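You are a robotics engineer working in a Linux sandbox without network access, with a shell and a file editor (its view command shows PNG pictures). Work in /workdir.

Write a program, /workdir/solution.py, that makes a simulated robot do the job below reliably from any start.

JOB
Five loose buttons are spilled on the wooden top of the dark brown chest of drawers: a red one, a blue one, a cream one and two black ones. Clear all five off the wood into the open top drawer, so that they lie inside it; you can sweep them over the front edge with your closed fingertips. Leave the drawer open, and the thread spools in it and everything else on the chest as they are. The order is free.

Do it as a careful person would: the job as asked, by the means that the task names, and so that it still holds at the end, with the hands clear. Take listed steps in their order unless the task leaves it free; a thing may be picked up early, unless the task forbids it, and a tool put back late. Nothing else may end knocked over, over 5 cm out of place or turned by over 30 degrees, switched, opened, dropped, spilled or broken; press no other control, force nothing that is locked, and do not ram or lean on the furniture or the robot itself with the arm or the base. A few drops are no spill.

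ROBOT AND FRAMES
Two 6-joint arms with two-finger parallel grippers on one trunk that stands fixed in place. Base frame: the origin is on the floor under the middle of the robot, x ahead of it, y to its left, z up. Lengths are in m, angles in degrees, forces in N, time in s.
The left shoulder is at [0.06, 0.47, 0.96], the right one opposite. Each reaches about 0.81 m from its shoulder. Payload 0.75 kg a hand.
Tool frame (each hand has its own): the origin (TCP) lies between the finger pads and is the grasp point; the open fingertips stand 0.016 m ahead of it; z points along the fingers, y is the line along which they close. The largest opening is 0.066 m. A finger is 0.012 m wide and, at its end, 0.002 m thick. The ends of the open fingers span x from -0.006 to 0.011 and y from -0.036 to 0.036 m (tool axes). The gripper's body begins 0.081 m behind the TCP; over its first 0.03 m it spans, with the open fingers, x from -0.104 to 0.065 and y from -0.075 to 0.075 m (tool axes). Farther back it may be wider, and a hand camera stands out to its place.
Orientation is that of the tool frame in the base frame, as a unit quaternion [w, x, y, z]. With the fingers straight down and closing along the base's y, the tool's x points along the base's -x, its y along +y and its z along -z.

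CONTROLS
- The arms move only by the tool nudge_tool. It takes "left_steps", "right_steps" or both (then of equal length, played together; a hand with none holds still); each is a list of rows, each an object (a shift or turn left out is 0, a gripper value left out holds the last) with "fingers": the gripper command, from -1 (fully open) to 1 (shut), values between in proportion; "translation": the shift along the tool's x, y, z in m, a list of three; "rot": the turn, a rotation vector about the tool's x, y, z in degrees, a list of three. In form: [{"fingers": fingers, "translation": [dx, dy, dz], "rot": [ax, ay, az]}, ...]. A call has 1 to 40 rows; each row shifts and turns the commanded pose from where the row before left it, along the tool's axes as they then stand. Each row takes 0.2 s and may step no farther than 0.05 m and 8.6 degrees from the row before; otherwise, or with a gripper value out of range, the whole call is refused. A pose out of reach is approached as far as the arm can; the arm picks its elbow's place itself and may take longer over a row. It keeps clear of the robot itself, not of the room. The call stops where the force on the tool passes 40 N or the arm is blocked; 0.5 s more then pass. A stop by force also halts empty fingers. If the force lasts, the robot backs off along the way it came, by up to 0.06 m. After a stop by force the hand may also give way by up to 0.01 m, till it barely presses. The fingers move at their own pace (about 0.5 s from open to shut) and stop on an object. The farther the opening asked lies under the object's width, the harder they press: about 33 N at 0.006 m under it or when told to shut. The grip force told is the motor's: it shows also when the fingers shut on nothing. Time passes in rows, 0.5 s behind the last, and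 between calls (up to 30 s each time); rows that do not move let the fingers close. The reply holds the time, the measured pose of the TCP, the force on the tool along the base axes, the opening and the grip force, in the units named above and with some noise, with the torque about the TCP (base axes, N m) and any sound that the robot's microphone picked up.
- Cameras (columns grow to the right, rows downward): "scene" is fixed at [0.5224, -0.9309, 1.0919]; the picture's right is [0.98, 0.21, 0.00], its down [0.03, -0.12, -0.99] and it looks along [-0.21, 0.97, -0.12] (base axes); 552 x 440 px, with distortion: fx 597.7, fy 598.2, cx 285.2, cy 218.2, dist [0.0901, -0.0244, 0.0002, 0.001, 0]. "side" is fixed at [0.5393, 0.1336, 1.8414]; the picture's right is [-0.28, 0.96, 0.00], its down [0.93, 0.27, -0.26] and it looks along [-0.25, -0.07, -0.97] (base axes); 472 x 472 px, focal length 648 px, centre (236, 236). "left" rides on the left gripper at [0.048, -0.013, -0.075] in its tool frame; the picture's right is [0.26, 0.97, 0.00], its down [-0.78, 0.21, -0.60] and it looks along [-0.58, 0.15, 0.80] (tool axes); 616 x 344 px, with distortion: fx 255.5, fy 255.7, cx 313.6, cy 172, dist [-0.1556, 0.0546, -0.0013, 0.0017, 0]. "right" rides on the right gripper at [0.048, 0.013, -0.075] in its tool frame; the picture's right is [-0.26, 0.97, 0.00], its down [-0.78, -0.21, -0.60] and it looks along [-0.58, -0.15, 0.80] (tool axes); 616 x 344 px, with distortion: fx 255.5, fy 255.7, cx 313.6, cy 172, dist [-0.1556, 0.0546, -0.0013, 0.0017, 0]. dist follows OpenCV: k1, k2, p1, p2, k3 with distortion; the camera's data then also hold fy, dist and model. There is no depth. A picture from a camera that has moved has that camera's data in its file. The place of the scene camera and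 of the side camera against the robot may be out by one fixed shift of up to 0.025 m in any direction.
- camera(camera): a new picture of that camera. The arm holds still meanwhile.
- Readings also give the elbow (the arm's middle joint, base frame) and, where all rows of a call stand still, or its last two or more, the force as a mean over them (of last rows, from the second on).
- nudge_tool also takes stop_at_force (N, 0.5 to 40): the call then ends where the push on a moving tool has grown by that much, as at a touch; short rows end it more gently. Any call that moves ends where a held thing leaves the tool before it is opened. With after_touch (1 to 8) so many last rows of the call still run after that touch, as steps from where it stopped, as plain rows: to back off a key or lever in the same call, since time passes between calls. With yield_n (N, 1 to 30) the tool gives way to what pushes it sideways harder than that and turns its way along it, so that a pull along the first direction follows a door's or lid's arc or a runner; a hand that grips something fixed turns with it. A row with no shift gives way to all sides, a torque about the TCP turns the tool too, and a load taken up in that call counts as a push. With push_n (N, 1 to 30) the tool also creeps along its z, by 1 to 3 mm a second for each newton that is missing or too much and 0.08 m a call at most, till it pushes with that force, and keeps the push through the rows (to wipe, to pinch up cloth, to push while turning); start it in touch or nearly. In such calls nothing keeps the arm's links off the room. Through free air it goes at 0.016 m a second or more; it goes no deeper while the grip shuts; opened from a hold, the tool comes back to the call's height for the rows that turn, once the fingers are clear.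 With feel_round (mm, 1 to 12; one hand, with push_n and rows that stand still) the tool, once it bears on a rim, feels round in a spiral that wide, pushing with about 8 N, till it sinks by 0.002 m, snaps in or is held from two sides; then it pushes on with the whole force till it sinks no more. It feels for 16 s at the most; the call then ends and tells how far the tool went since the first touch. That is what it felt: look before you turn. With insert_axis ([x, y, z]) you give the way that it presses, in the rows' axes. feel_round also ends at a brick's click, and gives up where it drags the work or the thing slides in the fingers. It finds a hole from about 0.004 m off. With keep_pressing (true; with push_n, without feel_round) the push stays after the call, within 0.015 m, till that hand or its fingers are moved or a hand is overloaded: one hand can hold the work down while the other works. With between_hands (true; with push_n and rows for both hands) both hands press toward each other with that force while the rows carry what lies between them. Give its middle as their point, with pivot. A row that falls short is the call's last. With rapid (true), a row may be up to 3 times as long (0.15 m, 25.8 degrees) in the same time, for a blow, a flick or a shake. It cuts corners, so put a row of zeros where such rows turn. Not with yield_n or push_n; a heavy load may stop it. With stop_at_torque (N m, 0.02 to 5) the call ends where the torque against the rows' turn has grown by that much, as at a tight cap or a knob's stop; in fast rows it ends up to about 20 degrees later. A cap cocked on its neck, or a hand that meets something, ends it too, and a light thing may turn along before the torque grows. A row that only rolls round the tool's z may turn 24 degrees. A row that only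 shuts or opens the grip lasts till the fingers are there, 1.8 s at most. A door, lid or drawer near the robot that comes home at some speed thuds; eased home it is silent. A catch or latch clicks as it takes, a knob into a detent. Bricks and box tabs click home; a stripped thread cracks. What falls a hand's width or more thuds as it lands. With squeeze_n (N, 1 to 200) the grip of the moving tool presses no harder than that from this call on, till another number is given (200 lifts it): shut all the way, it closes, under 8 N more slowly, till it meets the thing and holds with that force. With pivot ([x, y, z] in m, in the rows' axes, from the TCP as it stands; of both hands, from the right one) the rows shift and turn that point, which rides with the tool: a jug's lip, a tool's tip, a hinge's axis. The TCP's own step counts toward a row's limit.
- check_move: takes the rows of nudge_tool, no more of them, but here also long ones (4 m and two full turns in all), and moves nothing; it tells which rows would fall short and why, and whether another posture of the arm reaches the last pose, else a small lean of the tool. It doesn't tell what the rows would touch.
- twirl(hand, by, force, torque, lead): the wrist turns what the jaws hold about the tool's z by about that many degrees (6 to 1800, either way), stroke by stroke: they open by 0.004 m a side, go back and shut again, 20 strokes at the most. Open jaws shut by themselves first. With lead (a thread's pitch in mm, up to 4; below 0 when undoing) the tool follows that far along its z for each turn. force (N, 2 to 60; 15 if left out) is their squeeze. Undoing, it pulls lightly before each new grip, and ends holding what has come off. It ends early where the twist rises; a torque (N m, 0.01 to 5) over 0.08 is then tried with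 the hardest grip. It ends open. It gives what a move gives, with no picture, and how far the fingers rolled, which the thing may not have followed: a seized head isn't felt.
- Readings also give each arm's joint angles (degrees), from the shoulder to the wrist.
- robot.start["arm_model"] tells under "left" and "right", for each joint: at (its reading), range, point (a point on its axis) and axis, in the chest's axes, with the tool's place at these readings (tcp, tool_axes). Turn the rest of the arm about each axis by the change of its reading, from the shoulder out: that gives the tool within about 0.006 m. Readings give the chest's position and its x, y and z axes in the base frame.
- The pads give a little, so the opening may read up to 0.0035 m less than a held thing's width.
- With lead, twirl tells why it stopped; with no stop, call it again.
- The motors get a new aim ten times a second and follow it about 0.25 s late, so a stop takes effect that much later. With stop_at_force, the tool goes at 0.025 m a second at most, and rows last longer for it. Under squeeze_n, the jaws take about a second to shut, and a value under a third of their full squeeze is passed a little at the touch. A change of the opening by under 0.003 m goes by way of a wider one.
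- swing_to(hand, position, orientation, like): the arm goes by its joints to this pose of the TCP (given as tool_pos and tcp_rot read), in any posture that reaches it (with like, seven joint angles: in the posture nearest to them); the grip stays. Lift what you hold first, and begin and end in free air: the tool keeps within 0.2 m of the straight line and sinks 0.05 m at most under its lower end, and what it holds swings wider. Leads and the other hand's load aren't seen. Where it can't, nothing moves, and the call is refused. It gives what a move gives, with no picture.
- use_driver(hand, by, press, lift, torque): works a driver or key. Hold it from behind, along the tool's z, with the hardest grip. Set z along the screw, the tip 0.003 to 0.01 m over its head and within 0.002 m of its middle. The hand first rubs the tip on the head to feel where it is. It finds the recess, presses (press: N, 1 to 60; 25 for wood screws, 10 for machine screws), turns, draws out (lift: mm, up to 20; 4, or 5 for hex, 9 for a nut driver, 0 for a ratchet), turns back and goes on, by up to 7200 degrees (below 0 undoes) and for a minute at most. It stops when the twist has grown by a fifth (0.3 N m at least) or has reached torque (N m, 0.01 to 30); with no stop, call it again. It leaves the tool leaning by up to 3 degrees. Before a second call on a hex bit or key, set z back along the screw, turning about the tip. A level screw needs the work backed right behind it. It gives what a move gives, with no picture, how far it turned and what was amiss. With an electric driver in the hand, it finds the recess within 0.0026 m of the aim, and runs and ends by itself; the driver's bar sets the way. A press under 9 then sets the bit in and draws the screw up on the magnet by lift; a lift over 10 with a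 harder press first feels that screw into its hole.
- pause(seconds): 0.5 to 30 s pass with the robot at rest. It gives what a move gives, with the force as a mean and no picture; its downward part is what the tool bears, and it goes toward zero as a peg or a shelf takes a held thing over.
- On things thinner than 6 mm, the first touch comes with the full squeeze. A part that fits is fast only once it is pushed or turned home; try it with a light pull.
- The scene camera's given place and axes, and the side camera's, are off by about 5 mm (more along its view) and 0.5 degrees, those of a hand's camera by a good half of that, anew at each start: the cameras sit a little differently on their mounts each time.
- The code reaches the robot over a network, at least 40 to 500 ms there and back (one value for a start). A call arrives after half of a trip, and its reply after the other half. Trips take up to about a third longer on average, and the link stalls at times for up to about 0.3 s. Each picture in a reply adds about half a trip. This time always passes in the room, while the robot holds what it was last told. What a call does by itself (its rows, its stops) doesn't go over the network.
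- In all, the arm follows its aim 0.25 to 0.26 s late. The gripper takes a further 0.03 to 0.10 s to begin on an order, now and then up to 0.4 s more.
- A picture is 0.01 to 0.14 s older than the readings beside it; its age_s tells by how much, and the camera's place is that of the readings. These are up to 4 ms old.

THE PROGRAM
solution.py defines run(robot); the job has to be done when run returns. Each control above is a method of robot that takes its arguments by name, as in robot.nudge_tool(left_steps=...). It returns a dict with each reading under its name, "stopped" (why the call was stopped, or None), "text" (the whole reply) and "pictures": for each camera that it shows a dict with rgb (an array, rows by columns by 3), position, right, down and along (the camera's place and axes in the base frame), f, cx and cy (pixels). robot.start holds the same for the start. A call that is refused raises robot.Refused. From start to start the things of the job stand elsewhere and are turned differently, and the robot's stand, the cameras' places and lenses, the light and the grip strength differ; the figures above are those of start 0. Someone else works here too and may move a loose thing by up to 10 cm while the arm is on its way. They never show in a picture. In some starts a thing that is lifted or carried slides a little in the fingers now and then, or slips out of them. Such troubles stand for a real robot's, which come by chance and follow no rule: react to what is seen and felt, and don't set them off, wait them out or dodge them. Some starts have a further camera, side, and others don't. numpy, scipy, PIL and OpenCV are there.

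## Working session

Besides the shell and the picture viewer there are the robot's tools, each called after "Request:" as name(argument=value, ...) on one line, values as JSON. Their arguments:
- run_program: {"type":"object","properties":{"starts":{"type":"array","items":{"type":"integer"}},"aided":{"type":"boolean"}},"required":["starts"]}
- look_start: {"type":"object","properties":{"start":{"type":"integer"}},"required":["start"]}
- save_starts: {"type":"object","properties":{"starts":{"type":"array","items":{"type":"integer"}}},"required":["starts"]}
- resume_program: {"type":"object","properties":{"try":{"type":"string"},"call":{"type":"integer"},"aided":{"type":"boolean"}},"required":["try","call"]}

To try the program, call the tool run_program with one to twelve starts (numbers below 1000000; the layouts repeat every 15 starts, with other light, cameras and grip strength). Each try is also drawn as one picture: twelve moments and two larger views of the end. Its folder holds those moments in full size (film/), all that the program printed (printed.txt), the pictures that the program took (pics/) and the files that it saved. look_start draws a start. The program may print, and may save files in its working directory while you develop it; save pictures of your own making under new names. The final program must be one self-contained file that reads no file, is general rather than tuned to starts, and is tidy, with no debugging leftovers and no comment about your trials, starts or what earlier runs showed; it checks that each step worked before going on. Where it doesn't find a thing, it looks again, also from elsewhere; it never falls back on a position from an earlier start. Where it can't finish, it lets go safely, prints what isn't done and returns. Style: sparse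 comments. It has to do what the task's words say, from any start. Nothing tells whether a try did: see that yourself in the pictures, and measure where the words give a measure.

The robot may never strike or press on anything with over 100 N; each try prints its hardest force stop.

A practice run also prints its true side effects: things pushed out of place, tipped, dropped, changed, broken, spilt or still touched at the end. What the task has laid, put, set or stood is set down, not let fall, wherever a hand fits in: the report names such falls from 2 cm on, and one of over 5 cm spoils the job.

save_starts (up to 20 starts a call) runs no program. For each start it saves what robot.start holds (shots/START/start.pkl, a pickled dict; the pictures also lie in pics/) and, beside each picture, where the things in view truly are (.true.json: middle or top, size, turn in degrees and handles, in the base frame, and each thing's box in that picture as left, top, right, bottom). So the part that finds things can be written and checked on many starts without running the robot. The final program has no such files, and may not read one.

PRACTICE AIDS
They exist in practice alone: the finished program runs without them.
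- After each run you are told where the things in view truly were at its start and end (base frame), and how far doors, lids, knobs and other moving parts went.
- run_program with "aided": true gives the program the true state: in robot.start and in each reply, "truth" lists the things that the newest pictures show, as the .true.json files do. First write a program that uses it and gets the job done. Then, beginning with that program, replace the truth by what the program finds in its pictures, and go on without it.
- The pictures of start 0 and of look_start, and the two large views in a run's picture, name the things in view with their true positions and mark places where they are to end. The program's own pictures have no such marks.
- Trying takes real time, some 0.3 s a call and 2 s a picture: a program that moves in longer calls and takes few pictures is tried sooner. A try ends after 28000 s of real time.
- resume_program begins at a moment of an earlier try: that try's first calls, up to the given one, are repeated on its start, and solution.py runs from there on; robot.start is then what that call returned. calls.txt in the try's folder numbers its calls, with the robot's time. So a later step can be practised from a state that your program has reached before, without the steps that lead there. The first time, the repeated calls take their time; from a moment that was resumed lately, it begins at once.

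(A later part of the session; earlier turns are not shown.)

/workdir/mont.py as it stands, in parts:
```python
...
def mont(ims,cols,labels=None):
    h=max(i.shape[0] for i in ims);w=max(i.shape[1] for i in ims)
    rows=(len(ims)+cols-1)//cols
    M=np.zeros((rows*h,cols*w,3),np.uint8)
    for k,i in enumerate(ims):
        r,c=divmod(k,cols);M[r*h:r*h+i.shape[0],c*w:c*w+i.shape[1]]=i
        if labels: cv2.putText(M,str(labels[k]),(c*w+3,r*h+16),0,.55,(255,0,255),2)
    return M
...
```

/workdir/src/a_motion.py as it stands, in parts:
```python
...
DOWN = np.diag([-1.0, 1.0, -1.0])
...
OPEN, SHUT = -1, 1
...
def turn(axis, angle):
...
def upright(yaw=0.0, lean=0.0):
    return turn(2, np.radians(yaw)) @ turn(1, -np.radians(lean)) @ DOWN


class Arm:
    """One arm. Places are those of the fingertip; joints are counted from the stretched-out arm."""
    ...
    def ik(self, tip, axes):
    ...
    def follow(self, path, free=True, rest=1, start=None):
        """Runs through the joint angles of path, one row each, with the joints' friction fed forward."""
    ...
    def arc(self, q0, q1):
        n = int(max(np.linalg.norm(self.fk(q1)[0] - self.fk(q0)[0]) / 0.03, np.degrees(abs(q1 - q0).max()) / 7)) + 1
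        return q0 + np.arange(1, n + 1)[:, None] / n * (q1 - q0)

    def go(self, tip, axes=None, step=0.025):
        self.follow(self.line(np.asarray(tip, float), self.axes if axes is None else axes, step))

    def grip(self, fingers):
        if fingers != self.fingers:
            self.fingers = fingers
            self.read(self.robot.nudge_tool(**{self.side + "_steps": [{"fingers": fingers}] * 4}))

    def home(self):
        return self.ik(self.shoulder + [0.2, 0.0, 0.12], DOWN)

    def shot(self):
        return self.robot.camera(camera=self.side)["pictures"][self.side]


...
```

```bash
cd /workdir && cat dev.py mont.py vp.py sum.py && ls runs/006_start0 runs/006_start0/pics && for s in 0 1 17 11; do echo == $s; cat runs/006_start$s/motion.txt; done
```

```text
import numpy as np,pickle,json,glob,cv2,os
from scipy.spatial.transform import Rotation as Rot
from scipy.optimize import least_squares
np.set_printoptions(precision=4,suppress=True,linewidth=170)
def q2R(q): return Rot.from_quat([q[1],q[2],q[3],q[0]]).as_matrix()
def camR(p): return np.array([p['right'],p['down'],p['along']]).T
def proj(p,X,R=None,c=None):
    R=camR(p) if R is None else R; c=np.array(p['position']) if c is None else c
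    x=(np.atleast_2d(X)-c)@R;a=x[:,0]/x[:,2];b=x[:,1]/x[:,2]
    k1,k2,p1,p2,k3=p.get('dist',[0]*5);r=a*a+b*b;g=1+k1*r+k2*r*r+k3*r**3
    return np.c_[p['cx']+p['f']*(a*g+2*p1*a*b+p2*(r+2*a*a)),p['cy']+p.get('fy',p['f'])*(b*g+p1*(r+2*b*b)+2*p2*a*b)]
from scipy import ndimage as ndi
def unproj(p,U):
    K=np.array([[p['f'],0,p['cx']],[0,p.get('fy',p['f']),p['cy']],[0,0,1]])
    n=cv2.undistortPointsIter(np.asarray(U,float).reshape(-1,1,2),K,np.array(p.get('dist',[0]*5),float),None,None,(3,30,1e-6)).reshape(-1,2)
    return np.c_[n,np.ones(len(n))]
def onplane(p,U,z,R=None,c=None):
    R=camR(p) if R is None else R; c=np.array(p['position']) if c is None else c
    d=unproj(p,U)@R.T;return c+d*((z-c[2])/d[:,2])[:,None]
def quick(p):
    g=np.log(cv2.GaussianBlur(p['rgb'].astype(np.float32),(0,0),.8)+6);a=g[...,0]-g[...,1]
    w=np.median(a[(a>.12)&(a<.33)]);W=(a>w-.09)&(a<w+.25)
    lab,n=ndi.label(~W);out=[]
    for i,s in enumerate(ndi.find_objects(lab)):
        m=lab[s]==i+1
        if 25<m.sum()<3000 and s[0].start>0 and s[1].start>0 and s[0].stop<344 and s[1].stop<616:
            m=ndi.binary_fill_holes(m)
            v,u=np.nonzero(m);U=np.c_[u+s[1].start,v+s[0].start];X=onplane(p,U,.863)
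            e=np.sqrt(np.linalg.eigvalsh(np.cov(X[:,:2].T)))*2
            if .007<e[0] and e[1]<.016 and e[0]/e[1]>.65: out.append(U.mean(0))
    return np.array(out).reshape(-1,2),a,w
def fk(m,q):
    R=np.eye(3);t=np.zeros(3)
    for a,p,ax,qq in zip(m['at'],m['point'],m['axis'],q):
        ax=np.array(ax);n=np.linalg.norm(ax)
        if n==0: continue
        r=Rot.from_rotvec(ax/n*np.radians(qq-a)).as_matrix();p=np.array(p)
        t=t+R@(p-r@p);R=R@r
    return R@np.array(m['tcp'])+t+[0,0,.96],R@np.array(m['tool_axes']).T
def ikn(m,p,R,q0):
    def f(q):
        a,b=fk(m,np.insert(q,2,0));return np.r_[a-p,.2*Rot.from_matrix(b@R.T).as_rotvec()]*1e3
    return least_squares(f,np.delete(q0,2)).x
import pickle,sys,os,cv2,numpy as np
def mont(ims,cols,labels=None):
    h=max(i.shape[0] for i in ims);w=max(i.shape[1] for i in ims)
    rows=(len(ims)+cols-1)//cols
    M=np.zeros((rows*h,cols*w,3),np.uint8)
    for k,i in enumerate(ims):
        r,c=divmod(k,cols);M[r*h:r*h+i.shape[0],c*w:c*w+i.shape[1]]=i
        if labels: cv2.putText(M,str(labels[k]),(c*w+3,r*h+16),0,.55,(255,0,255),2)
    return M
if __name__=='__main__':
    cam=sys.argv[1];ss=sys.argv[3:]
    ims=[pickle.load(open(f'shots/{s}/start.pkl','rb'))['pictures'][cam]['rgb'] for s in ss]
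    cv2.imwrite('m_%s.png'%cam,mont(ims,int(sys.argv[2]),ss)[...,::-1])
import cv2,glob,sys
from mont import mont
run=sorted(glob.glob('runs/'+sys.argv[1]+'*'))[-1];cam=sys.argv[2]
f=sorted(x for x in glob.glob(run+'/pics/*.png') if any(x.endswith(c+'.png') for c in cam.split(',')))
a,b=int(sys.argv[3]),int(sys.argv[4]);f=f[a:b]
cols=int(sys.argv[5]) if len(sys.argv)>5 else 3
ims=[cv2.imread(x) for x in f]
if len(sys.argv)>6:
    x0,y0,x1,y1,s=map(float,sys.argv[6].split(','));ims=[cv2.resize(i[int(y0):int(y1),int(x0):int(x1)],None,fx=s,fy=s,interpolation=cv2.INTER_CUBIC) for i in ims]
cv2.imwrite('v.png',mont(ims,cols,[x.split('/')[-1][:-4] for x in f]))
import json,glob,pickle,sys,os
for s in sorted(map(int,os.listdir('shots'))):
    if len(sys.argv)>1 and str(s) not in sys.argv[1:]: continue
    d=pickle.load(open(f'shots/{s}/start.pkl','rb'))
    th={}
    for f in glob.glob(f'shots/{s}/pics/*.true.json'):
        for t in json.load(open(f))['things']:
            p=t.get('centre',t.get('top'))
            th[(t['name'],tuple(p))]=t
    print('==',s,list(d['pictures']),d['left_tool_pos'],d['right_tool_pos'],d['chest position'], d['arm_model']['left']['point'][1])
    for (n,p),t in sorted(th.items()):
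        if n in('lid','kettle lid'):continue
        print('   ',n,p,t.get('size',''),t.get('yaw',''),t.get('now',''),t.get('corners',''),t.get('axis',''))
    for c in('scene','side'):
        if c in d['pictures']:
            p=d['pictures'][c];print('   cam',c,p['position'],p['along'],p['f'],p['rgb'].shape)
runs/006_start0:
calls.txt
film
film.png
motion.txt
pics
printed.txt
solution.py
survey.pkl

runs/006_start0/pics:
000_left.json
000_left.png
000_right.json
000_right.png
000_scene.json
000_scene.png
000_side.json
000_side.png
008_left.json
008_left.png
010_left.json
010_left.png
012_left.json
012_left.png
015_left.json
015_left.png
017_left.json
017_left.png
019_left.json
019_left.png
023_right.json
023_right.png
025_right.json
025_right.png
028_right.json
028_right.png
030_right.json
030_right.png
032_right.json
032_right.png
035_right.json
035_right.png
037_side.json
037_side.png
== 0
left [ 1.15 -3.2  -3.69] [ 0.1   0.08  0.57 -0.33 -0.35 -0.1 ]
left [-0.01  1.24  0.8 ] [ 0.08  0.21  0.27 -0.07  0.21  0.17]
left [ 0.18 -3.1   0.9 ] [-0.14  0.82 -0.8  -0.01  0.59  0.07]
left [-1.4   2.52 -0.4 ] [-0.07  0.19  0.23 -0.03  0.15 -0.17]
left [2.42 1.96 1.79] [0.33 0.   0.13 0.1  0.05 0.09]
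left [-0.61 -4.29  2.3 ] [ 0.23 -0.13 -0.19 -0.95  0.31  0.25]
right [-0.65  4.03 -2.2 ] [-0.27 -0.02  0.5   0.63 -0.37 -0.16]
right [0.35 0.26 1.59] [ 0.15  0.11  0.07 -0.08 -0.05 -0.1 ]
right [-2.24 -1.98 -0.69] [ 0.18 -0.24  0.7   0.09  0.06  0.02]
right [3.29 0.83 1.9 ] [-0.18  0.15 -0.26  0.32  0.42 -0.44]
right [ 0.52  0.18 -0.91] [-0.16 -0.03  0.15  0.23 -0.25 -0.04]
right [-0.48 -1.34  0.3 ] [-1.07 -0.37  0.43  1.22 -0.46 -1.07]
== 1
left [ 1.25 -1.38 -1.8 ] [-0.06  0.03  0.43 -0.1  -0.41 -0.1 ]
left [-1.21  0.23 -0.2 ] [-0.35  0.11  0.37  0.17 -0.03 -0.34]
left [-0.18 -1.08 -0.7 ] [-0.38  0.32  0.19  0.03 -0.01 -0.09]
left [2.44 0.42 1.1 ] [ 0.06  0.41 -0.16 -0.34  0.06 -0.25]
left [-0.42  2.05  1.09] [ 0.12 -0.02  0.16 -0.09  0.02  0.1 ]
left [-0.55 -2.13  0.5 ] [ 0.23 -0.29  0.33 -0.86 -0.24  0.17]
right [ 0.95  1.58 -0.  ] [-0.93 -0.11 -0.06  0.66 -0.1  -0.83]
right [-5.22  2.01 -0.51] [ 0.39 -0.25  0.22 -0.08  0.19  0.38]
right [ 0.73 -0.07 -2.3 ] [ 0.3  -0.08  0.41 -0.09  0.06  0.23]
right [ 3.28 -1.03 -0.1 ] [-0.24 -0.04  0.38  0.23 -0.24 -0.16]
right [-0.78 -0.5   1.4 ] [-0.2  -0.29  0.4   0.21 -0.05 -0.25]
right [-0.61  0.46 -1.6 ] [-0.77 -0.42  0.84  1.2  -0.52 -0.94]
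== 17
left [ 2.68 -3.09 -1.01] [ 0.35  0.16  0.05 -0.25 -0.24  0.52]
left [-2.18  0.06 -0.5 ] [-0.19  0.15  0.16  0.2   0.09 -0.06]
left [-1.61 -1.98 -0.09] [-0.39  0.46 -0.29 -0.01  0.37 -0.1 ]
left [ 2.72  3.28 -2.6 ] [ 0.14  0.14  0.71 -0.07 -0.52  0.12]
left [1.65 0.5  2.5 ] [0.15 0.3  0.04 0.29 0.08 0.08]
left [-0.31 -1.99  0.6 ] [ 0.51  0.18  0.04 -0.79  0.01  0.6 ]
right [ 0.69  3.68 -1.9 ] [-0.2  -0.13  0.44  0.21 -0.42 -0.15]
right [-1.28  0.68  0.71] [ 0.09  0.23 -0.12  0.11  0.34  0.21]
right [-1.24  0.83 -0.5 ] [ 0.33  0.36 -0.22 -0.01  0.48  0.24]
right [ 2.79 -1.68 -0.31] [-0.01  0.16  0.18 -0.11 -0.09  0.09]
right [ 0.52 -0.63  1.7 ] [-0.24 -0.02  0.06  0.06  0.02 -0.07]
right [-0.91  2.13  0.4 ] [-0.38 -0.2   0.15  0.9  -0.03 -0.42]
== 11
left [ 0.82 -2.92 -2.6 ] [-0.76 -0.03  0.7  -0.04 -0.44 -0.91]
left [1.52 2.1  1.  ] [-0.5   0.06  0.4   0.22 -0.03 -0.59]
left [ 2.24 -2.28 -0.6 ] [-0.44  1.05 -0.94  0.29  0.64 -0.07]
left [ 1.45  1.18 -4.  ] [-0.12  1.07 -0.22  0.1  -0.14 -0.41]
left [-3.68  1.47  4.39] [-0.25 -0.18  0.43 -0.   -0.12 -0.61]
left [-1.18  0.02  1.8 ] [ 0.21 -0.61  0.5  -0.74  0.03  0.26]
right [ 0.55  5.38 -0.82] [-0.49 -0.69  0.96  0.59 -0.71 -0.57]
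right [-1.82 -0.23 -0.11] [ 0.04 -0.85  1.18  0.05 -0.58 -0.23]
right [-0.77  1.53 -0.2 ] [ 0.24 -0.43  0.59  0.02 -0.15  0.11]
right [ 2.39 -1.37 -2.59] [-0.3  -0.27  0.83  0.48 -0.5  -0.04]
right [ 2.38 -1.1   1.59] [-0.58 -0.25  0.51  0.33 -0.43 -0.3 ]
right [-2.38  0.92 -0.59] [-0.93 -0.55  0.91  1.26 -0.44 -1.11]
```

```bash
cd /workdir && cat > sv.py <<'E'
import pickle,sys,cv2
from mont import mont
d=pickle.load(open(f'runs/006_start{sys.argv[1]}/survey.pkl','rb'))
cv2.imwrite('v.png',mont([v['pic']['rgb'] for v in d['views']],3,[f"{i}{v['side']}" for i,v in enumerate(d['views'])])[...,::-1])
for t in d['truth']: print({k:v for k,v in t.items()})
print({k:v for k,v in d['views'][0]['pic'].items() if k!='rgb'})
E
python3 sv.py 11 | cut -c1-260
```

```text
{'name': 'button', 'centre': [0.495, 0.019, 0.862], 'size': [0.022, 0.021, 0.004], 'yaw': -150.0, 'tilt': 0, 'foot_top_z': [0.86, 0.864]}
{'name': 'top chest drawer inside', 'top': [0.427, 0.1, 0.643], 'size': [0.837, 0.354], 'yaw': -90.0}
{'name': 'button', 'centre': [0.419, -0.021, 0.862], 'size': [0.022, 0.021, 0.004], 'yaw': -40.0, 'tilt': 0, 'foot_top_z': [0.86, 0.864]}
{'name': 'button', 'centre': [0.451, 0.184, 0.862], 'size': [0.022, 0.021, 0.004], 'yaw': -173.0, 'tilt': 0, 'foot_top_z': [0.86, 0.864]}
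{'name': 'button', 'centre': [0.608, 0.134, 0.862], 'size': [0.022, 0.021, 0.004], 'yaw': -79.0, 'tilt': 0, 'foot_top_z': [0.86, 0.864]}
{'name': 'button', 'centre': [0.503, 0.323, 0.862], 'size': [0.022, 0.021, 0.004], 'yaw': 42.0, 'tilt': 0, 'foot_top_z': [0.86, 0.864]}
{'name': 'kettle switch', 'centre': [0.523, 0.313, 0.898], 'handles': [[0.519, 0.31, 0.902]], 'moves': 'turns', 'axis': [0.5, -0.87, 0.0], 'pivot': [0.557, 0.332, 0.898], 'now': 0.0, 'shut_open': [0.0, 14.0]}
{'name': 'kettle lid', 'centre': [0.621, 0.365, 1.075], 'handles': [[0.62, 0.381, 1.098]], 'moves': 'turns', 'axis': [1.0, 0.0, 0.0], 'pivot': [0.62, 0.306, 1.075], 'now': -0.0, 'shut_open': [0.0, 82.0]}
{'name': 'kettle', 'centre': [0.62, 0.337, 0.974], 'size': [0.219, 0.156, 0.196], 'yaw': -90.0, 'tilt': 0, 'foot_top_z': [0.876, 1.072], 'handles': [[0.62, 0.243, 0.989]]}
{'name': 'kettle base', 'centre': [0.62, 0.368, 0.871], 'size': [0.179, 0.179, 0.023], 'yaw': -90.0, 'tilt': 0, 'foot_top_z': [0.86, 0.883]}
{'name': 'button', 'centre': [0.495, 0.019, 0.862], 'size': [0.022, 0.021, 0.004], 'yaw': -150.0, 'tilt': 0, 'foot_top_z': [0.86, 0.864]}
{'name': 'top chest drawer inside', 'top': [0.427, 0.1, 0.643], 'size': [0.837, 0.354], 'yaw': -90.0}
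{'name': 'button', 'centre': [0.419, -0.021, 0.862], 'size': [0.022, 0.021, 0.004], 'yaw': -40.0, 'tilt': 0, 'foot_top_z': [0.86, 0.864]}
{'name': 'button', 'centre': [0.451, 0.184, 0.862], 'size': [0.022, 0.021, 0.004], 'yaw': -173.0, 'tilt': 0, 'foot_top_z': [0.86, 0.864]}
{'name': 'button', 'centre': [0.608, 0.134, 0.862], 'size': [0.022, 0.021, 0.004], 'yaw': -79.0, 'tilt': 0, 'foot_top_z': [0.86, 0.864]}
{'name': 'button', 'centre': [0.503, 0.323, 0.862], 'size': [0.022, 0.021, 0.004], 'yaw': 42.0, 'tilt': 0, 'foot_top_z': [0.86, 0.864]}
{'name': 'yellow rag', 'centre': [0.493, -0.142, 0.863], 'corners': [[0.578, -0.212, 0.866], [0.561, -0.056, 0.863], [0.404, -0.07, 0.863], [0.422, -0.227, 0.863]], 'top_z': 0.866, 'own_corners': [[0.404, -0.07, 0.863], [0.422, -0.227, 0.863], [0.578, -0.212, 
{'name': 'lid', 'centre': [0.65, -0.02, 0.974], 'size': [0.072, 0.071, 0.015], 'yaw': -90.0, 'tilt': 0, 'foot_top_z': [0.966, 0.981]}
{'name': 'kettle switch', 'centre': [0.523, 0.313, 0.898], 'handles': [[0.519, 0.31, 0.902]], 'moves': 'turns', 'axis': [0.5, -0.87, 0.0], 'pivot': [0.557, 0.332, 0.898], 'now': 0.0, 'shut_open': [0.0, 14.0]}
{'name': 'kettle lid', 'centre': [0.621, 0.365, 1.075], 'handles': [[0.62, 0.381, 1.098]], 'moves': 'turns', 'axis': [1.0, 0.0, 0.0], 'pivot': [0.62, 0.306, 1.075], 'now': -0.0, 'shut_open': [0.0, 82.0]}
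{'name': 'yerba jar', 'centre': [0.65, -0.02, 0.919], 'size': [0.084, 0.084, 0.118], 'yaw': -90.0, 'tilt': 0, 'foot_top_z': [0.86, 0.978]}
{'name': 'kettle', 'centre': [0.62, 0.337, 0.974], 'size': [0.219, 0.156, 0.196], 'yaw': -90.0, 'tilt': 0, 'foot_top_z': [0.876, 1.072], 'handles': [[0.62, 0.243, 0.989]]}
{'name': 'thread spool', 'centre': [0.367, -0.07, 0.665], 'size': [0.028, 0.028, 0.045], 'yaw': -120.0, 'tilt': 0, 'foot_top_z': [0.643, 0.688]}
{'name': 'top chest drawer', 'centre': [0.364, 0.1, 0.691], 'handles': [[0.196, 0.34, 0.723], [0.196, -0.14, 0.723]], 'moves': 'slides', 'axis': [-1.0, 0.0, 0.0], 'now': 0.18, 'shut_open': [0.0, 0.343]}
{'name': 'thread spool', 'centre': [0.457, 0.04, 0.665], 'size': [0.028, 0.028, 0.045], 'yaw': 78.0, 'tilt': 0, 'foot_top_z': [0.643, 0.688]}
{'name': 'mug', 'centre': [0.68, 0.132, 0.907], 'size': [0.116, 0.078, 0.095], 'yaw': -90.0, 'tilt': 0, 'foot_top_z': [0.86, 0.955], 'handles': [[0.68, 0.078, 0.915]]}
{'position': array([0.2481, 0.3421, 1.183 ]), 'right': array([-0.2591,  0.9658, -0.0107]), 'down': array([0.7204, 0.2007, 0.6639]), 'along': array([ 0.6434,  0.1643, -0.7478]), 'f': 255.5, 'cx': 313.6, 'cy': 172.0, 'fy': 255.7, 'dist': array([-0.1556,  0.0546,
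```

View /workdir/v.png

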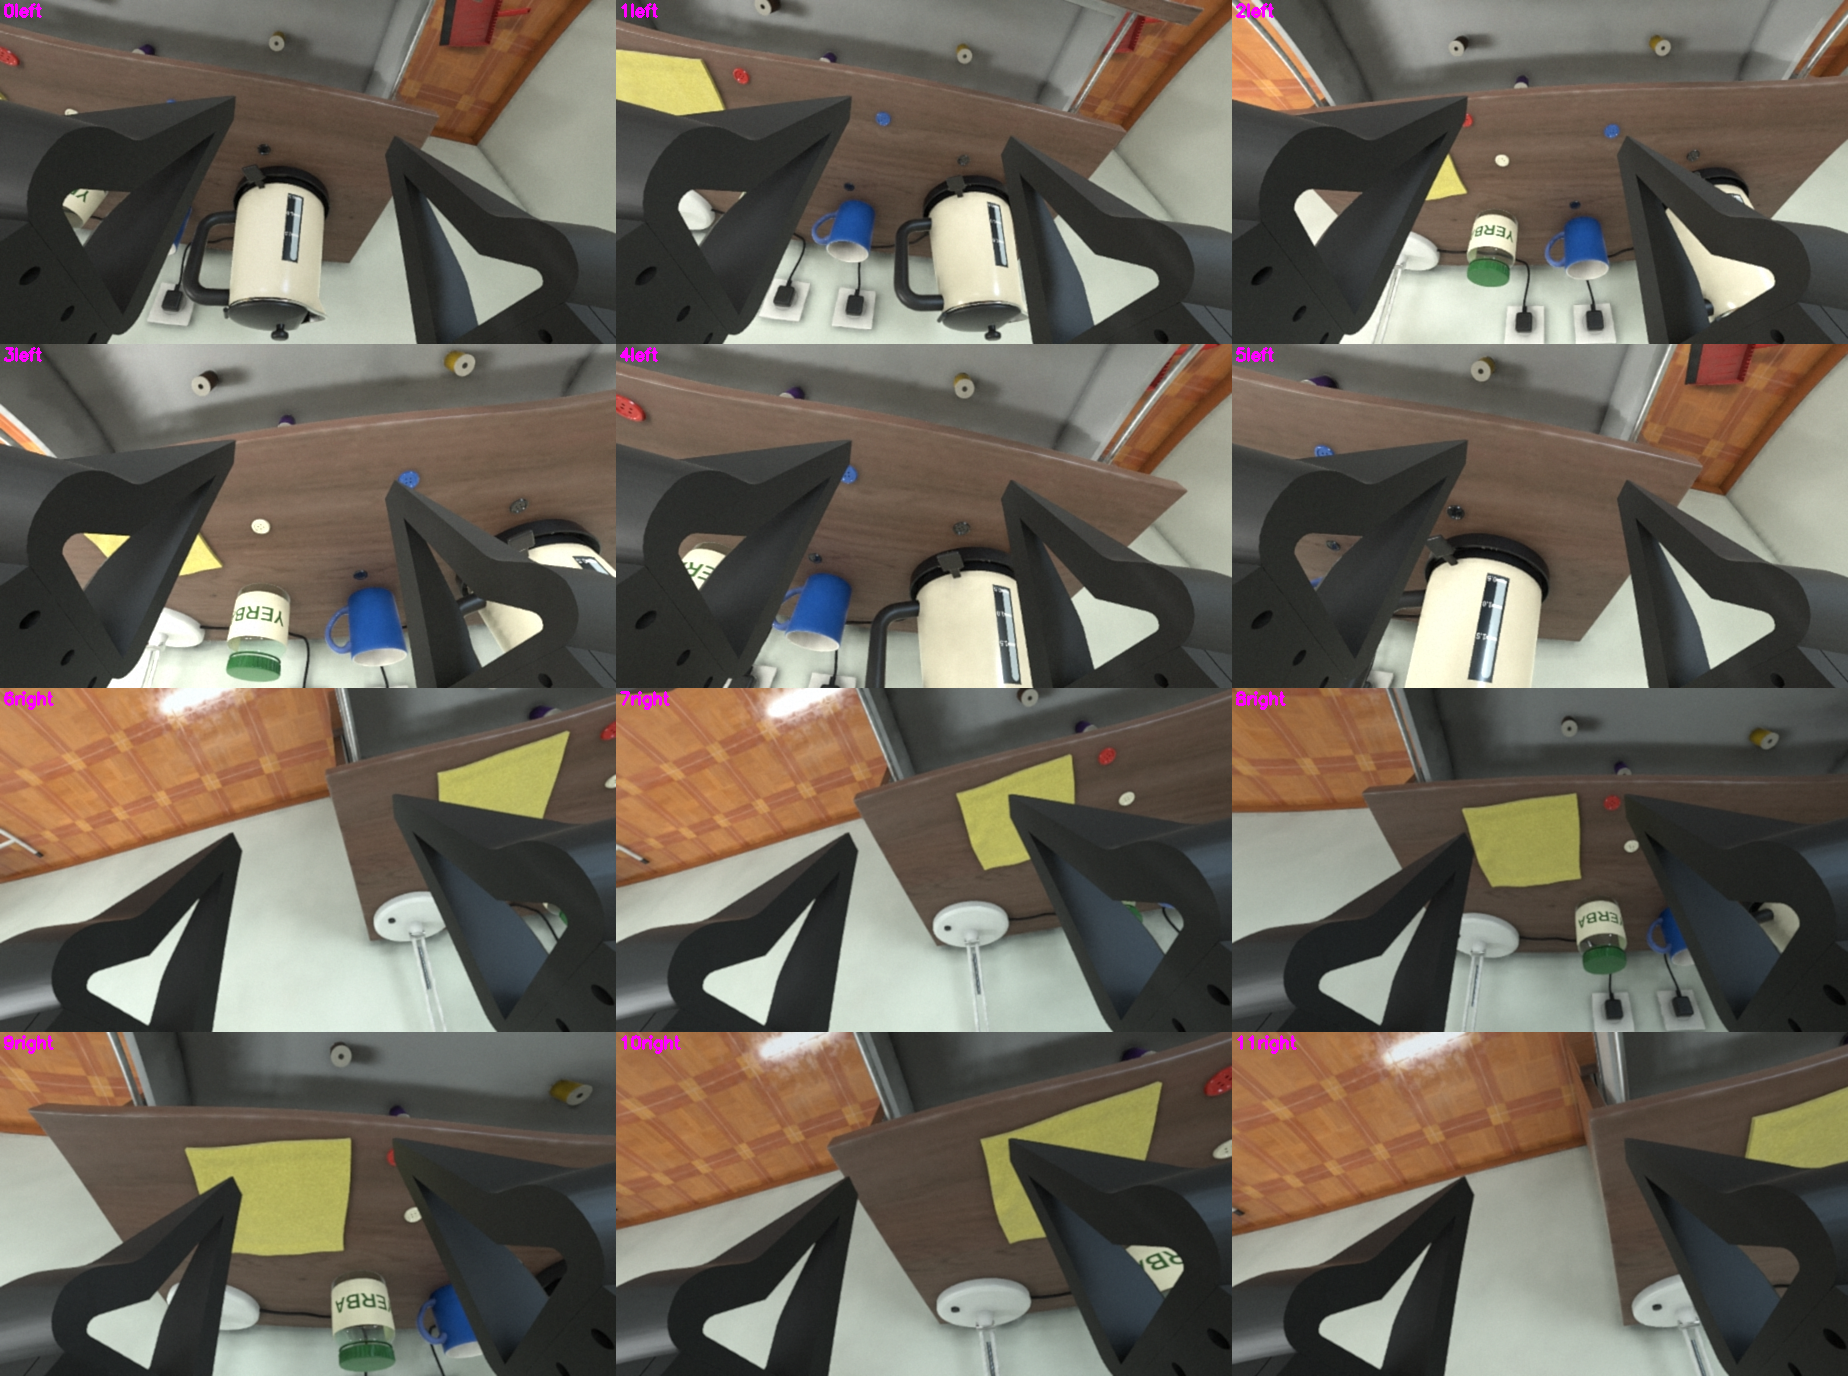

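```bash
cd /workdir && cat > e6.py <<'E'
import pickle
def run(robot):
    LOG=[];np.set_printoptions(precision=1,suppress=True)
    T={t['name']:t for t in robot.start['truth']}
    edge=T['top chest drawer inside']['top'][0]-.047
    A=[Arm(robot,s) for s in('left','right')]
    out=open('motion.txt','w')
    def btn():
        return np.array([t['centre'] for t in robot.camera(camera='side')['truth'] if t['name']=='button'])
    for a in A:
        a.go([min(a.tip[0],.3),a.tip[1],1.08],DOWN);a.follow(a.arc(a.q,a.home()))
    B=btn();B=B[np.argsort(B[:,0])]
    for k,b in enumerate(B[:3]):
        a=A[0] if b[1]>0 else A[1]
        R=upright([0,-90*a.sign,0][k],15)if k!=1 else turn(1,-np.radians(15))@upright(-90*a.sign,0)
        a.grip(SHUT)
        a.follow(a.arc(a.q,a.ik(np.array([edge,b[1],.96]),R)))
        a.go(b+[0,0,.04],R);a.go(b+[0,0,.015],R)
        BB=btn();b=BB[np.argmin(np.linalg.norm(BB-b,axis=1))]
        a.go(b+[0,0,.015],R)
        z=a.tip[2];q=a.q
        for i in range(9):
            z0=a.tip[2];z-=.004
            q1=a.ik(np.array([b[0],b[1],z]),R);a.follow([q1],free=False,start=q);q=q1
            print('down',z*1e3,a.tip*1e3,file=out)
            if z0-a.tip[2]<.0015 and i>1:break
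        LOG.append(dict(side=a.side,pic=a.shot(),tip=a.tip,axes=a.axes,q=a.q))
        x=b[0];z=a.tip[2]-.005
        while x>edge-.012:
            xs=x-np.array([.01,.02]);x=xs[-1]
            path=a.ik(np.c_[xs,[b[1]]*2,[z]*2],R);a.heard=''
            a.follow(path,free=False,start=q);q=path[-1]
            BB=btn();c=BB[np.argmin(np.linalg.norm((BB-a.tip)[:,:2],axis=1))]
            print('drag',k,x*1e3,a.tip*1e3,(c-a.tip)*1e3,a.heard,file=out)
            LOG.append(dict(side=a.side,pic=a.shot(),tip=a.tip,axes=a.axes,q=a.q))
            if a.heard:break
        a.go(np.array([a.tip[0],a.tip[1],.96]),R)
        a.follow(a.arc(a.q,a.home()))
    out.close()
    pickle.dump(LOG,open('log.pkl','wb'))
E
cat src/a_motion.py e6.py > solution.py
```

```text
(no output)
```

Request:
run_program(starts=[1,3], aided=true)

```text
start 1: the program crashed; ended at 15 s after 7 calls; force stops 1, the hardest at 40 N; side effects: none; picture: runs/007_start1/film.png
truly, at the start (base frame, m): button middle [0.449, -0.022, 0.862], turned 164.0 degrees; top chest drawer inside top [0.427, 0.05, 0.643], turned -90.0 degrees; button middle [0.474, -0.058, 0.862], turned 13.0 degrees; button middle [0.517, 0.1, 0.862], turned 49.0 degrees; button middle [0.477, 0.0, 0.862], turned -109.0 degrees; button middle [0.478, 0.111, 0.862], turned 128.0 degrees; yellow rag middle [0.493, -0.192, 0.863], its own corners [[0.404, -0.12, 0.863], [0.422, -0.277, 0.863], [0.578, -0.262, 0.866], [0.561, -0.106, 0.863]], 100% lying open; kettle switch middle [0.523, 0.263, 0.898], turned to 0.0 degrees (shut 0.0, open 14.0); lid middle [0.65, -0.07, 0.974], turned -90.0 degrees; yerba jar middle [0.65, -0.07, 0.919], turned -90.0 degrees; kettle middle [0.62, 0.287, 0.974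], turned -90.0 degrees; top chest drawer middle [0.364, 0.05, 0.691], slid to 0.18 (shut 0.0, open 0.343); kettle lid middle [0.621, 0.315, 1.075], turned to -0.0 degrees (shut 0.0, open 82.0); thread spool middle [0.367, -0.12, 0.665], turned -120.0 degrees; mug middle [0.68, 0.082, 0.907], turned -90.0 degrees; kettle base middle [0.62, 0.318, 0.871], turned -90.0 degrees
truly, at the end (base frame, m): button middle [0.449, -0.022, 0.862], turned 164.0 degrees; top chest drawer inside top [0.427, 0.05, 0.643], turned -90.0 degrees; button middle [0.474, -0.058, 0.862], turned 13.0 degrees; button middle [0.517, 0.1, 0.862], turned 49.0 degrees; button middle [0.477, 0.0, 0.862], turned -109.0 degrees; button middle [0.478, 0.111, 0.862], turned 128.0 degrees; yellow rag middle [0.493, -0.192, 0.863], its own corners [[0.404, -0.12, 0.863], [0.422, -0.277, 0.863], [0.578, -0.262, 0.866], [0.561, -0.106, 0.863]], 100% lying open; desk lamp middle [0.662, -0.271, 1.088], turned -106.0 degrees; lid middle [0.65, -0.07, 0.974], turned -90.0 degrees; yerba jar middle [0.65, -0.07, 0.919], turned -90.0 degrees; kettle switch middle [0.523, 0.263, 0.898], turned to 0.0 degrees (shut 0.0, open 14.0); kettle lid middle [0.621, 0.315, 1.075], turned to -0.0 degrees (shut 0.0, open 82.0); kettle middle [0.62, 0.287, 0.974], turned -90.0 degrees
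truly, parts that move: kettle switch turns from 0 (shut) to 14 (open) degrees: 0 at the start, 0 to 0 on the way, 0 at the end; top chest drawer slides from 0 (shut) to 343 (open) mm: 180 at the start, 180 to 180 on the way, 180 at the end; kettle lid turns from 0 (shut) to 82 (open) degrees: -0 at the start, -0 to -0 on the way, -0 at the end; desk lamp switch slides from 0 (shut) to 2 (open) mm: -0 at the start, -0 to -0 on the way, -0 at the end
Traceback (most recent call last):
  File "solution.py", line 162, in run
    a.follow(a.arc(a.q,a.ik(np.array([edge,b[1],.96]),R)))
    ~~~~~~~~^^^^^^^^^^^^^^^^^^^^^^^^^^^^^^^^^^^^^^^^^^^^^^
  File "solution.py", line 105, in follow
    raise Trouble(f"{self.side} arm halted: {reply['stopped'] or reply[short[0]]}")
<run_path>.Trouble: right arm halted: stopped in row 10 (right hand): the force on the tool passed its limit at 40 N (the readings are from after the stop); the commanded pose is now the measured one

start 3: the program ran to its end; ended at 81 s after 84 calls; force stops 0; side effects: none; picture: runs/007_start3/film.png
truly, at the start (base frame, m): button middle [0.562, -0.07, 0.862], turned 136.0 degrees; top chest drawer inside top [0.427, 0.0, 0.643], turned -90.0 degrees; button middle [0.526, -0.026, 0.862], turned -131.0 degrees; button middle [0.506, 0.078, 0.862], turned -61.0 degrees; button middle [0.408, 0.082, 0.862], turned 122.0 degrees; button middle [0.456, 0.176, 0.862], turned -34.0 degrees; kettle switch middle [0.523, 0.213, 0.898], turned to 0.0 degrees (shut 0.0, open 14.0); yellow rag middle [0.493, -0.242, 0.863], its own corners [[0.404, -0.17, 0.863], [0.422, -0.327, 0.863], [0.578, -0.312, 0.866], [0.561, -0.156, 0.863]], 100% lying open; kettle middle [0.62, 0.237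, 0.974], turned -90.0 degrees; kettle lid middle [0.621, 0.265, 1.075], turned to -0.0 degrees (shut 0.0, open 82.0); kettle base middle [0.62, 0.268, 0.871], turned -90.0 degrees; lid middle [0.65, -0.12, 0.974], turned -90.0 degrees; yerba jar middle [0.65, -0.12, 0.919], turned -90.0 degrees; mug middle [0.68, 0.032, 0.907], turned -90.0 degrees; top chest drawer middle [0.364, 0.0, 0.691], slid to 0.18 (shut 0.0, open 0.343); thread spool middle [0.387, 0.21, 0.665], turned 95.0 degrees
truly, at the end (base frame, m): button middle [0.562, -0.07, 0.862], turned 136.0 degrees; top chest drawer inside top [0.427, 0.0, 0.643], turned -90.0 degrees; button middle [0.526, -0.026, 0.862], turned -131.0 degrees; button middle [0.485, 0.092, 0.644], turned -80.0 degrees; button middle [0.273, 0.088, 0.644], turned 60.0 degrees; button middle [0.441, -0.031, 0.644], turned 28.0 degrees; yellow rag middle [0.493, -0.242, 0.863], its own corners [[0.404, -0.17, 0.863], [0.422, -0.327, 0.863], [0.578, -0.312, 0.866], [0.561, -0.156, 0.863]], 100% lying open; kettle lid middle [0.621, 0.265, 1.075], turned to -0.0 degrees (shut 0.0, open 82.0); kettle switch middle [0.523, 0.213, 0.898], turned to 0.0 degrees (shut 0.0, open 14.0)
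truly, parts that move: kettle switch turns from 0 (shut) to 14 (open) degrees: 0 at the start, 0 to 0 on the way, 0 at the end; kettle lid turns from 0 (shut) to 82 (open) degrees: -0 at the start, -0 to -0 on the way, -0 at the end; top chest drawer slides from 0 (shut) to 343 (open) mm: 180 at the start, 180 to 180 on the way, 180 at the end
```

```bash
cd /workdir && cat runs/007_start3/motion.txt; cat runs/007_start1/calls.txt | cut -c1-250
```

```text
down 868.5672643571597 [408.1  82.  872.8]
down 864.5672643571597 [407.9  82.8 867.7]
down 860.5672643571597 [407.5  82.2 864.5]
down 856.5672643571597 [408.   81.8 862.7]
down 852.5672643571597 [409.2  80.8 862.4]
drag 0 387.99999999999994 [389.   80.9 863.1] [ 2.   0.1 -0.1] 
drag 0 367.99999999999994 [366.7  80.9 858.3] [ -93.7    7.1 -213.3] thud
down 871.8705543801269 [468.9 122.  870.5]
down 867.8705543801269 [469.5 122.4 866.9]
down 863.8705543801269 [470.  122.2 863. ]
down 859.8705543801269 [470.7 122.6 861.7]
drag 1 448.99999999999994 [451.7 121.  861.5] [-0.7 -1.   0.5] 
drag 1 428.99999999999994 [431.5 121.2 861.8] [ 0.5 -0.2  0.2] 
drag 1 408.99999999999994 [412.1 121.8 861.6] [ 0.9 -0.8  0.4] 
drag 1 388.9999999999999 [392.8 121.7 861.2] [ 1.2 -0.7  0.8] 
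drag 1 368.9999999999999 [370.2 122.1 855.8] [ -97.2  -34.1 -211.8] thud
down 874.2729492861645 [504.9  78.7 866.5]
down 870.2729492861645 [506.2  78.5 862.9]
down 866.2729492861645 [506.5  78.5 862.8]
drag 2 486.0 [489.   78.4 863. ] [ 1.  -1.4 -1. ] 
drag 2 465.99999999999994 [469.1  78.5 863.1] [ 1.9 -1.5 -1.1] 
drag 2 445.99999999999994 [449.3  77.8 863. ] [ 1.7 -1.8 -1. ] 
drag 2 425.99999999999994 [429.5  77.4 862.9] [ 2.5 -1.4 -0.9] 
drag 2 405.99999999999994 [410.   77.5 862.8] [ 3.  -1.5 -0.8] 
drag 2 385.9999999999999 [389.1  77.4 862.9] [ 3.9 -1.4  0.1] 
drag 2 365.9999999999999 [367.   78.  854.8] [ -94.    10.  -210.8] thud
1 1.6 s nudge_tool
2 4.8 s nudge_tool
3 6.5 s nudge_tool
4 9.9 s nudge_tool
5 10.0 s camera
6 12.2 s nudge_tool
7 14.8 s nudge_tool
```

View /workdir/runs/007_start1/film.png

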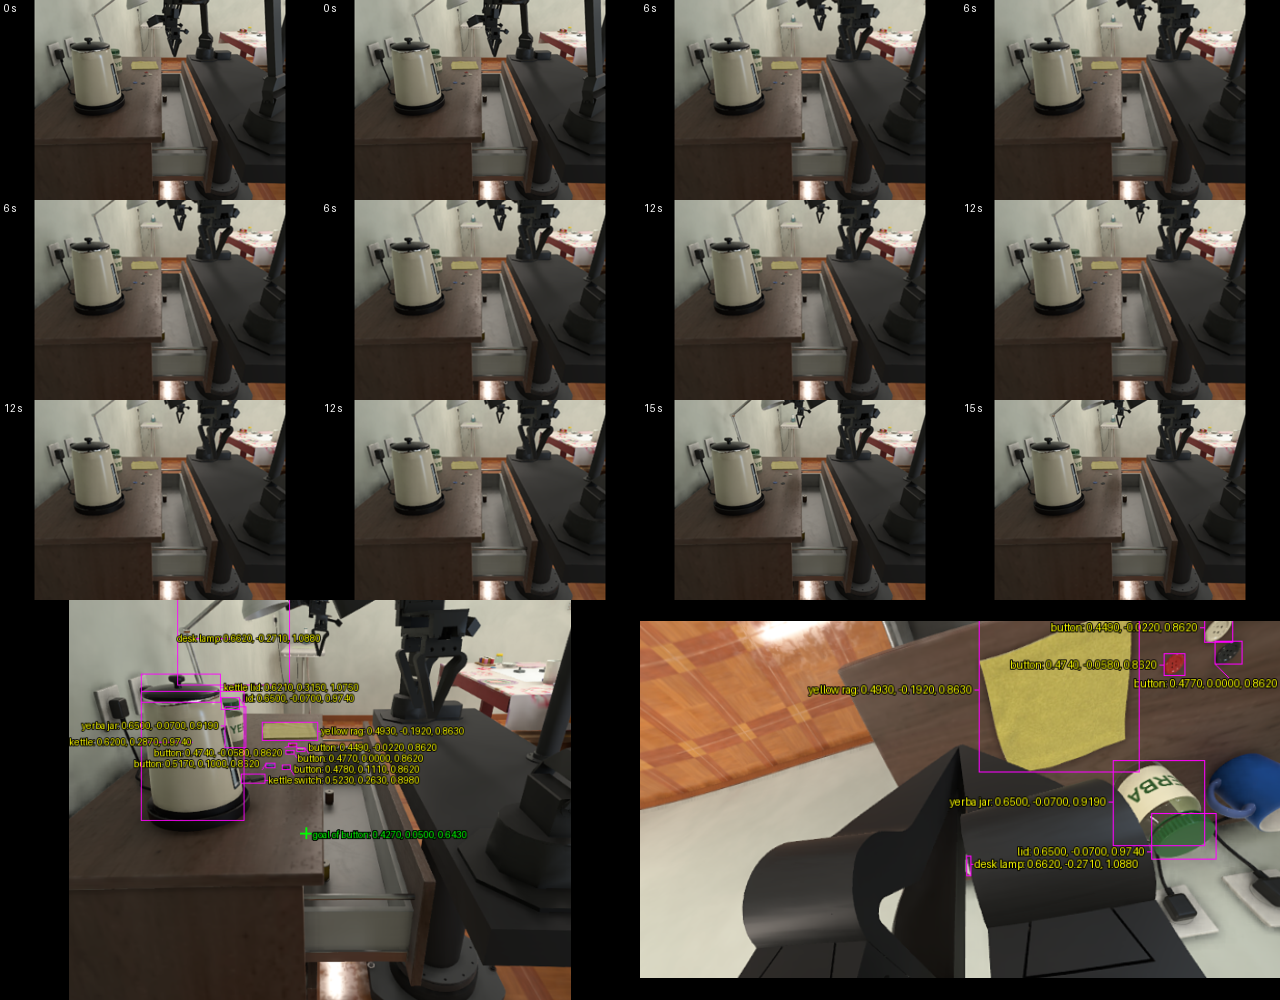

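```bash
cd /workdir && ls runs/007_start1/film runs/007_start1/pics; cat > e7.py <<'E'
def run(robot):
    np.set_printoptions(precision=3,suppress=True)
    print({k:v for k,v in robot.start.items() if k.startswith('right') or k in('text','stopped')})
    for c in('scene','side','left','right'): robot.camera(camera=c)
E
cat src/a_motion.py e7.py > solution.py
```

```text
runs/007_start1/film:
00_0s.png
01_0s.png
02_6s.png
03_6s.png
04_6s.png
05_6s.png
06_12s.png
07_12s.png
08_12s.png
09_12s.png
10_15s.png
11_15s.png

runs/007_start1/pics:
000_left.json
000_left.png
000_right.json
000_right.png
000_scene.json
000_scene.png
000_side.json
000_side.png
006_side.json
006_side.png
```

Request:
resume_program(try="007_start1", call=7)

```text
start 1: the program ran to its end; ended at 15 s after 4 calls; force stops 1, the hardest at 40 N; side effects: none; picture: runs/008_start1/film.png
truly, at the start (base frame, m): button middle [0.449, -0.022, 0.862], turned 164.0 degrees; top chest drawer inside top [0.427, 0.05, 0.643], turned -90.0 degrees; button middle [0.474, -0.058, 0.862], turned 13.0 degrees; button middle [0.517, 0.1, 0.862], turned 49.0 degrees; button middle [0.477, 0.0, 0.862], turned -109.0 degrees; button middle [0.478, 0.111, 0.862], turned 128.0 degrees; yellow rag middle [0.493, -0.192, 0.863], its own corners [[0.404, -0.12, 0.863], [0.422, -0.277, 0.863], [0.578, -0.262, 0.866], [0.561, -0.106, 0.863]], 100% lying open; kettle switch middle [0.523, 0.263, 0.898], turned to 0.0 degrees (shut 0.0, open 14.0); lid middle [0.65, -0.07, 0.974], turned -90.0 degrees; yerba jar middle [0.65, -0.07, 0.919], turned -90.0 degrees; kettle middle [0.62, 0.287, 0.974], turned -90.0 degrees; top chest drawer middle [0.364, 0.05, 0.691], slid to 0.18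 (shut 0.0, open 0.343); kettle lid middle [0.621, 0.315, 1.075], turned to -0.0 degrees (shut 0.0, open 82.0); thread spool middle [0.367, -0.12, 0.665], turned -120.0 degrees; mug middle [0.68, 0.082, 0.907], turned -90.0 degrees; kettle base middle [0.62, 0.318, 0.871], turned -90.0 degrees
truly, at the end (base frame, m): button middle [0.449, -0.022, 0.862], turned 164.0 degrees; top chest drawer inside top [0.427, 0.05, 0.643], turned -90.0 degrees; button middle [0.474, -0.058, 0.862], turned 13.0 degrees; button middle [0.517, 0.1, 0.862], turned 49.0 degrees; button middle [0.477, 0.0, 0.862], turned -109.0 degrees; button middle [0.478, 0.111, 0.862], turned 128.0 degrees; yellow rag middle [0.493, -0.192, 0.863], its own corners [[0.404, -0.12, 0.863], [0.422, -0.277, 0.863], [0.578, -0.262, 0.866], [0.561, -0.106, 0.863]], 100% lying open; desk lamp middle [0.662, -0.271, 1.088], turned -106.0 degrees; lid middle [0.65, -0.07, 0.974], turned -90.0 degrees; yerba jar middle [0.65, -0.07, 0.919], turned -90.0 degrees; kettle switch middle [0.523, 0.263, 0.898], turned to 0.0 degrees (shut 0.0, open 14.0); kettle lid middle [0.621, 0.315, 1.075], turned to -0.0 degrees (shut 0.0, open 82.0); kettle middle [0.62, 0.287, 0.974], turned -90.0 degrees
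truly, parts that move: kettle switch turns from 0 (shut) to 14 (open) degrees: 0 at the start, 0 to 0 on the way, 0 at the end; top chest drawer slides from 0 (shut) to 343 (open) mm: 180 at the start, 180 to 180 on the way, 180 at the end; kettle lid turns from 0 (shut) to 82 (open) degrees: -0 at the start, -0 to -0 on the way, -0 at the end; desk lamp switch slides from 0 (shut) to 2 (open) mm: -0 at the start, -0 to -0 on the way, -0 at the end
{'stopped': 'stopped in row 10 (right hand): the force on the tool passed its limit at 40 N (the readings are from after the stop); the commanded pose is now the measured one', 'text': "t: 14.8\nleft_tool_pos: [0.2614, 0.4707, 1.0954]\nleft_tcp_rot: [0.007, 0.002, 1.0, -0.008]\nleft_force: [-0.9, -0.9, -4.0]\nleft_ft_torque: [0.1, -0.34, 0.01]\nleft_gripper_width: 0.066\nleft_gripper_force: 0.2\nleft_joint angles: [-1.1, -29.8, 0.0, 111.1, 0.9, 98.0, -1.2]\nleft_elbow: [-0.0379, 0.4683, 1.25]\nright_tool_pos: [0.4047, -0.3039, 1.0848]\nright_tcp_rot: [0.062, 0.001, 0.998, -0.027]\nright_force: [14.6, 8.8, 5.7]\nright_ft_torque: [0.25, -0.28, -0.03]\nright_gripper_width: 0.0\nright_gripper_force: 0.1\nright_joint angles: [28.9, 1.4, 0.0, 84.0, -6.1, 90.0, 28.7]\nright_elbow: [0.1182, -0.438, 1.2579]\nright joints allow a turn about the tool's z of: [140.0, -200.0]\nchest position: [0.0002, -0.0, 0.9601]\nchest axes: [[1.0, 0.0001, 0.0], [-0.0001, 1.0, 0.0], [0.0, 0.0, 1.0]]\nstops so far: 1, the hardest at 40 N\nstopped in row 10 (right hand): the force on the tool passed its limit at 40 N (the readings are from after the stop); the commanded pose is now the measured one", 'right_tool_pos': [0.4047, -0.3039, 1.0848], 'right_tcp_rot': [0.062, 0.001, 0.998, -0.027], 'right_force': [14.6, 8.8, 5.7], 'right_ft_torque': [0.25, -0.28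, -0.03], 'right_gripper_width': 0.0, 'right_gripper_force': 0.1, 'right_joint angles': [28.9, 1.4, 0.0, 84.0, -6.1, 90.0, 28.7], 'right_elbow': [0.1182, -0.438, 1.2579], "right joints allow a turn about the tool's z of": [140.0, -200.0]}
```

```bash
cd /workdir && ls runs/008_start1/pics; python3 -c "
import cv2,glob
from mont import mont
f=sorted(glob.glob('runs/008_start1/pics/*.png'))[-4:]
cv2.imwrite('v.png',mont([cv2.imread(x) for x in f],2,[x.split('/')[-1] for x in f]))
import json
for s in (0,1,3,4,5,6,9,10,13):
  for f in glob.glob(f'shots/{s}/pics/*.true.json'):
    for t in json.load(open(f))['things']:
        if t['name']=='desk lamp': print(s,t)
"
```

```text
011_scene.json
011_scene.png
012_side.json
012_side.png
013_left.json
013_left.png
014_right.json
014_right.png
```

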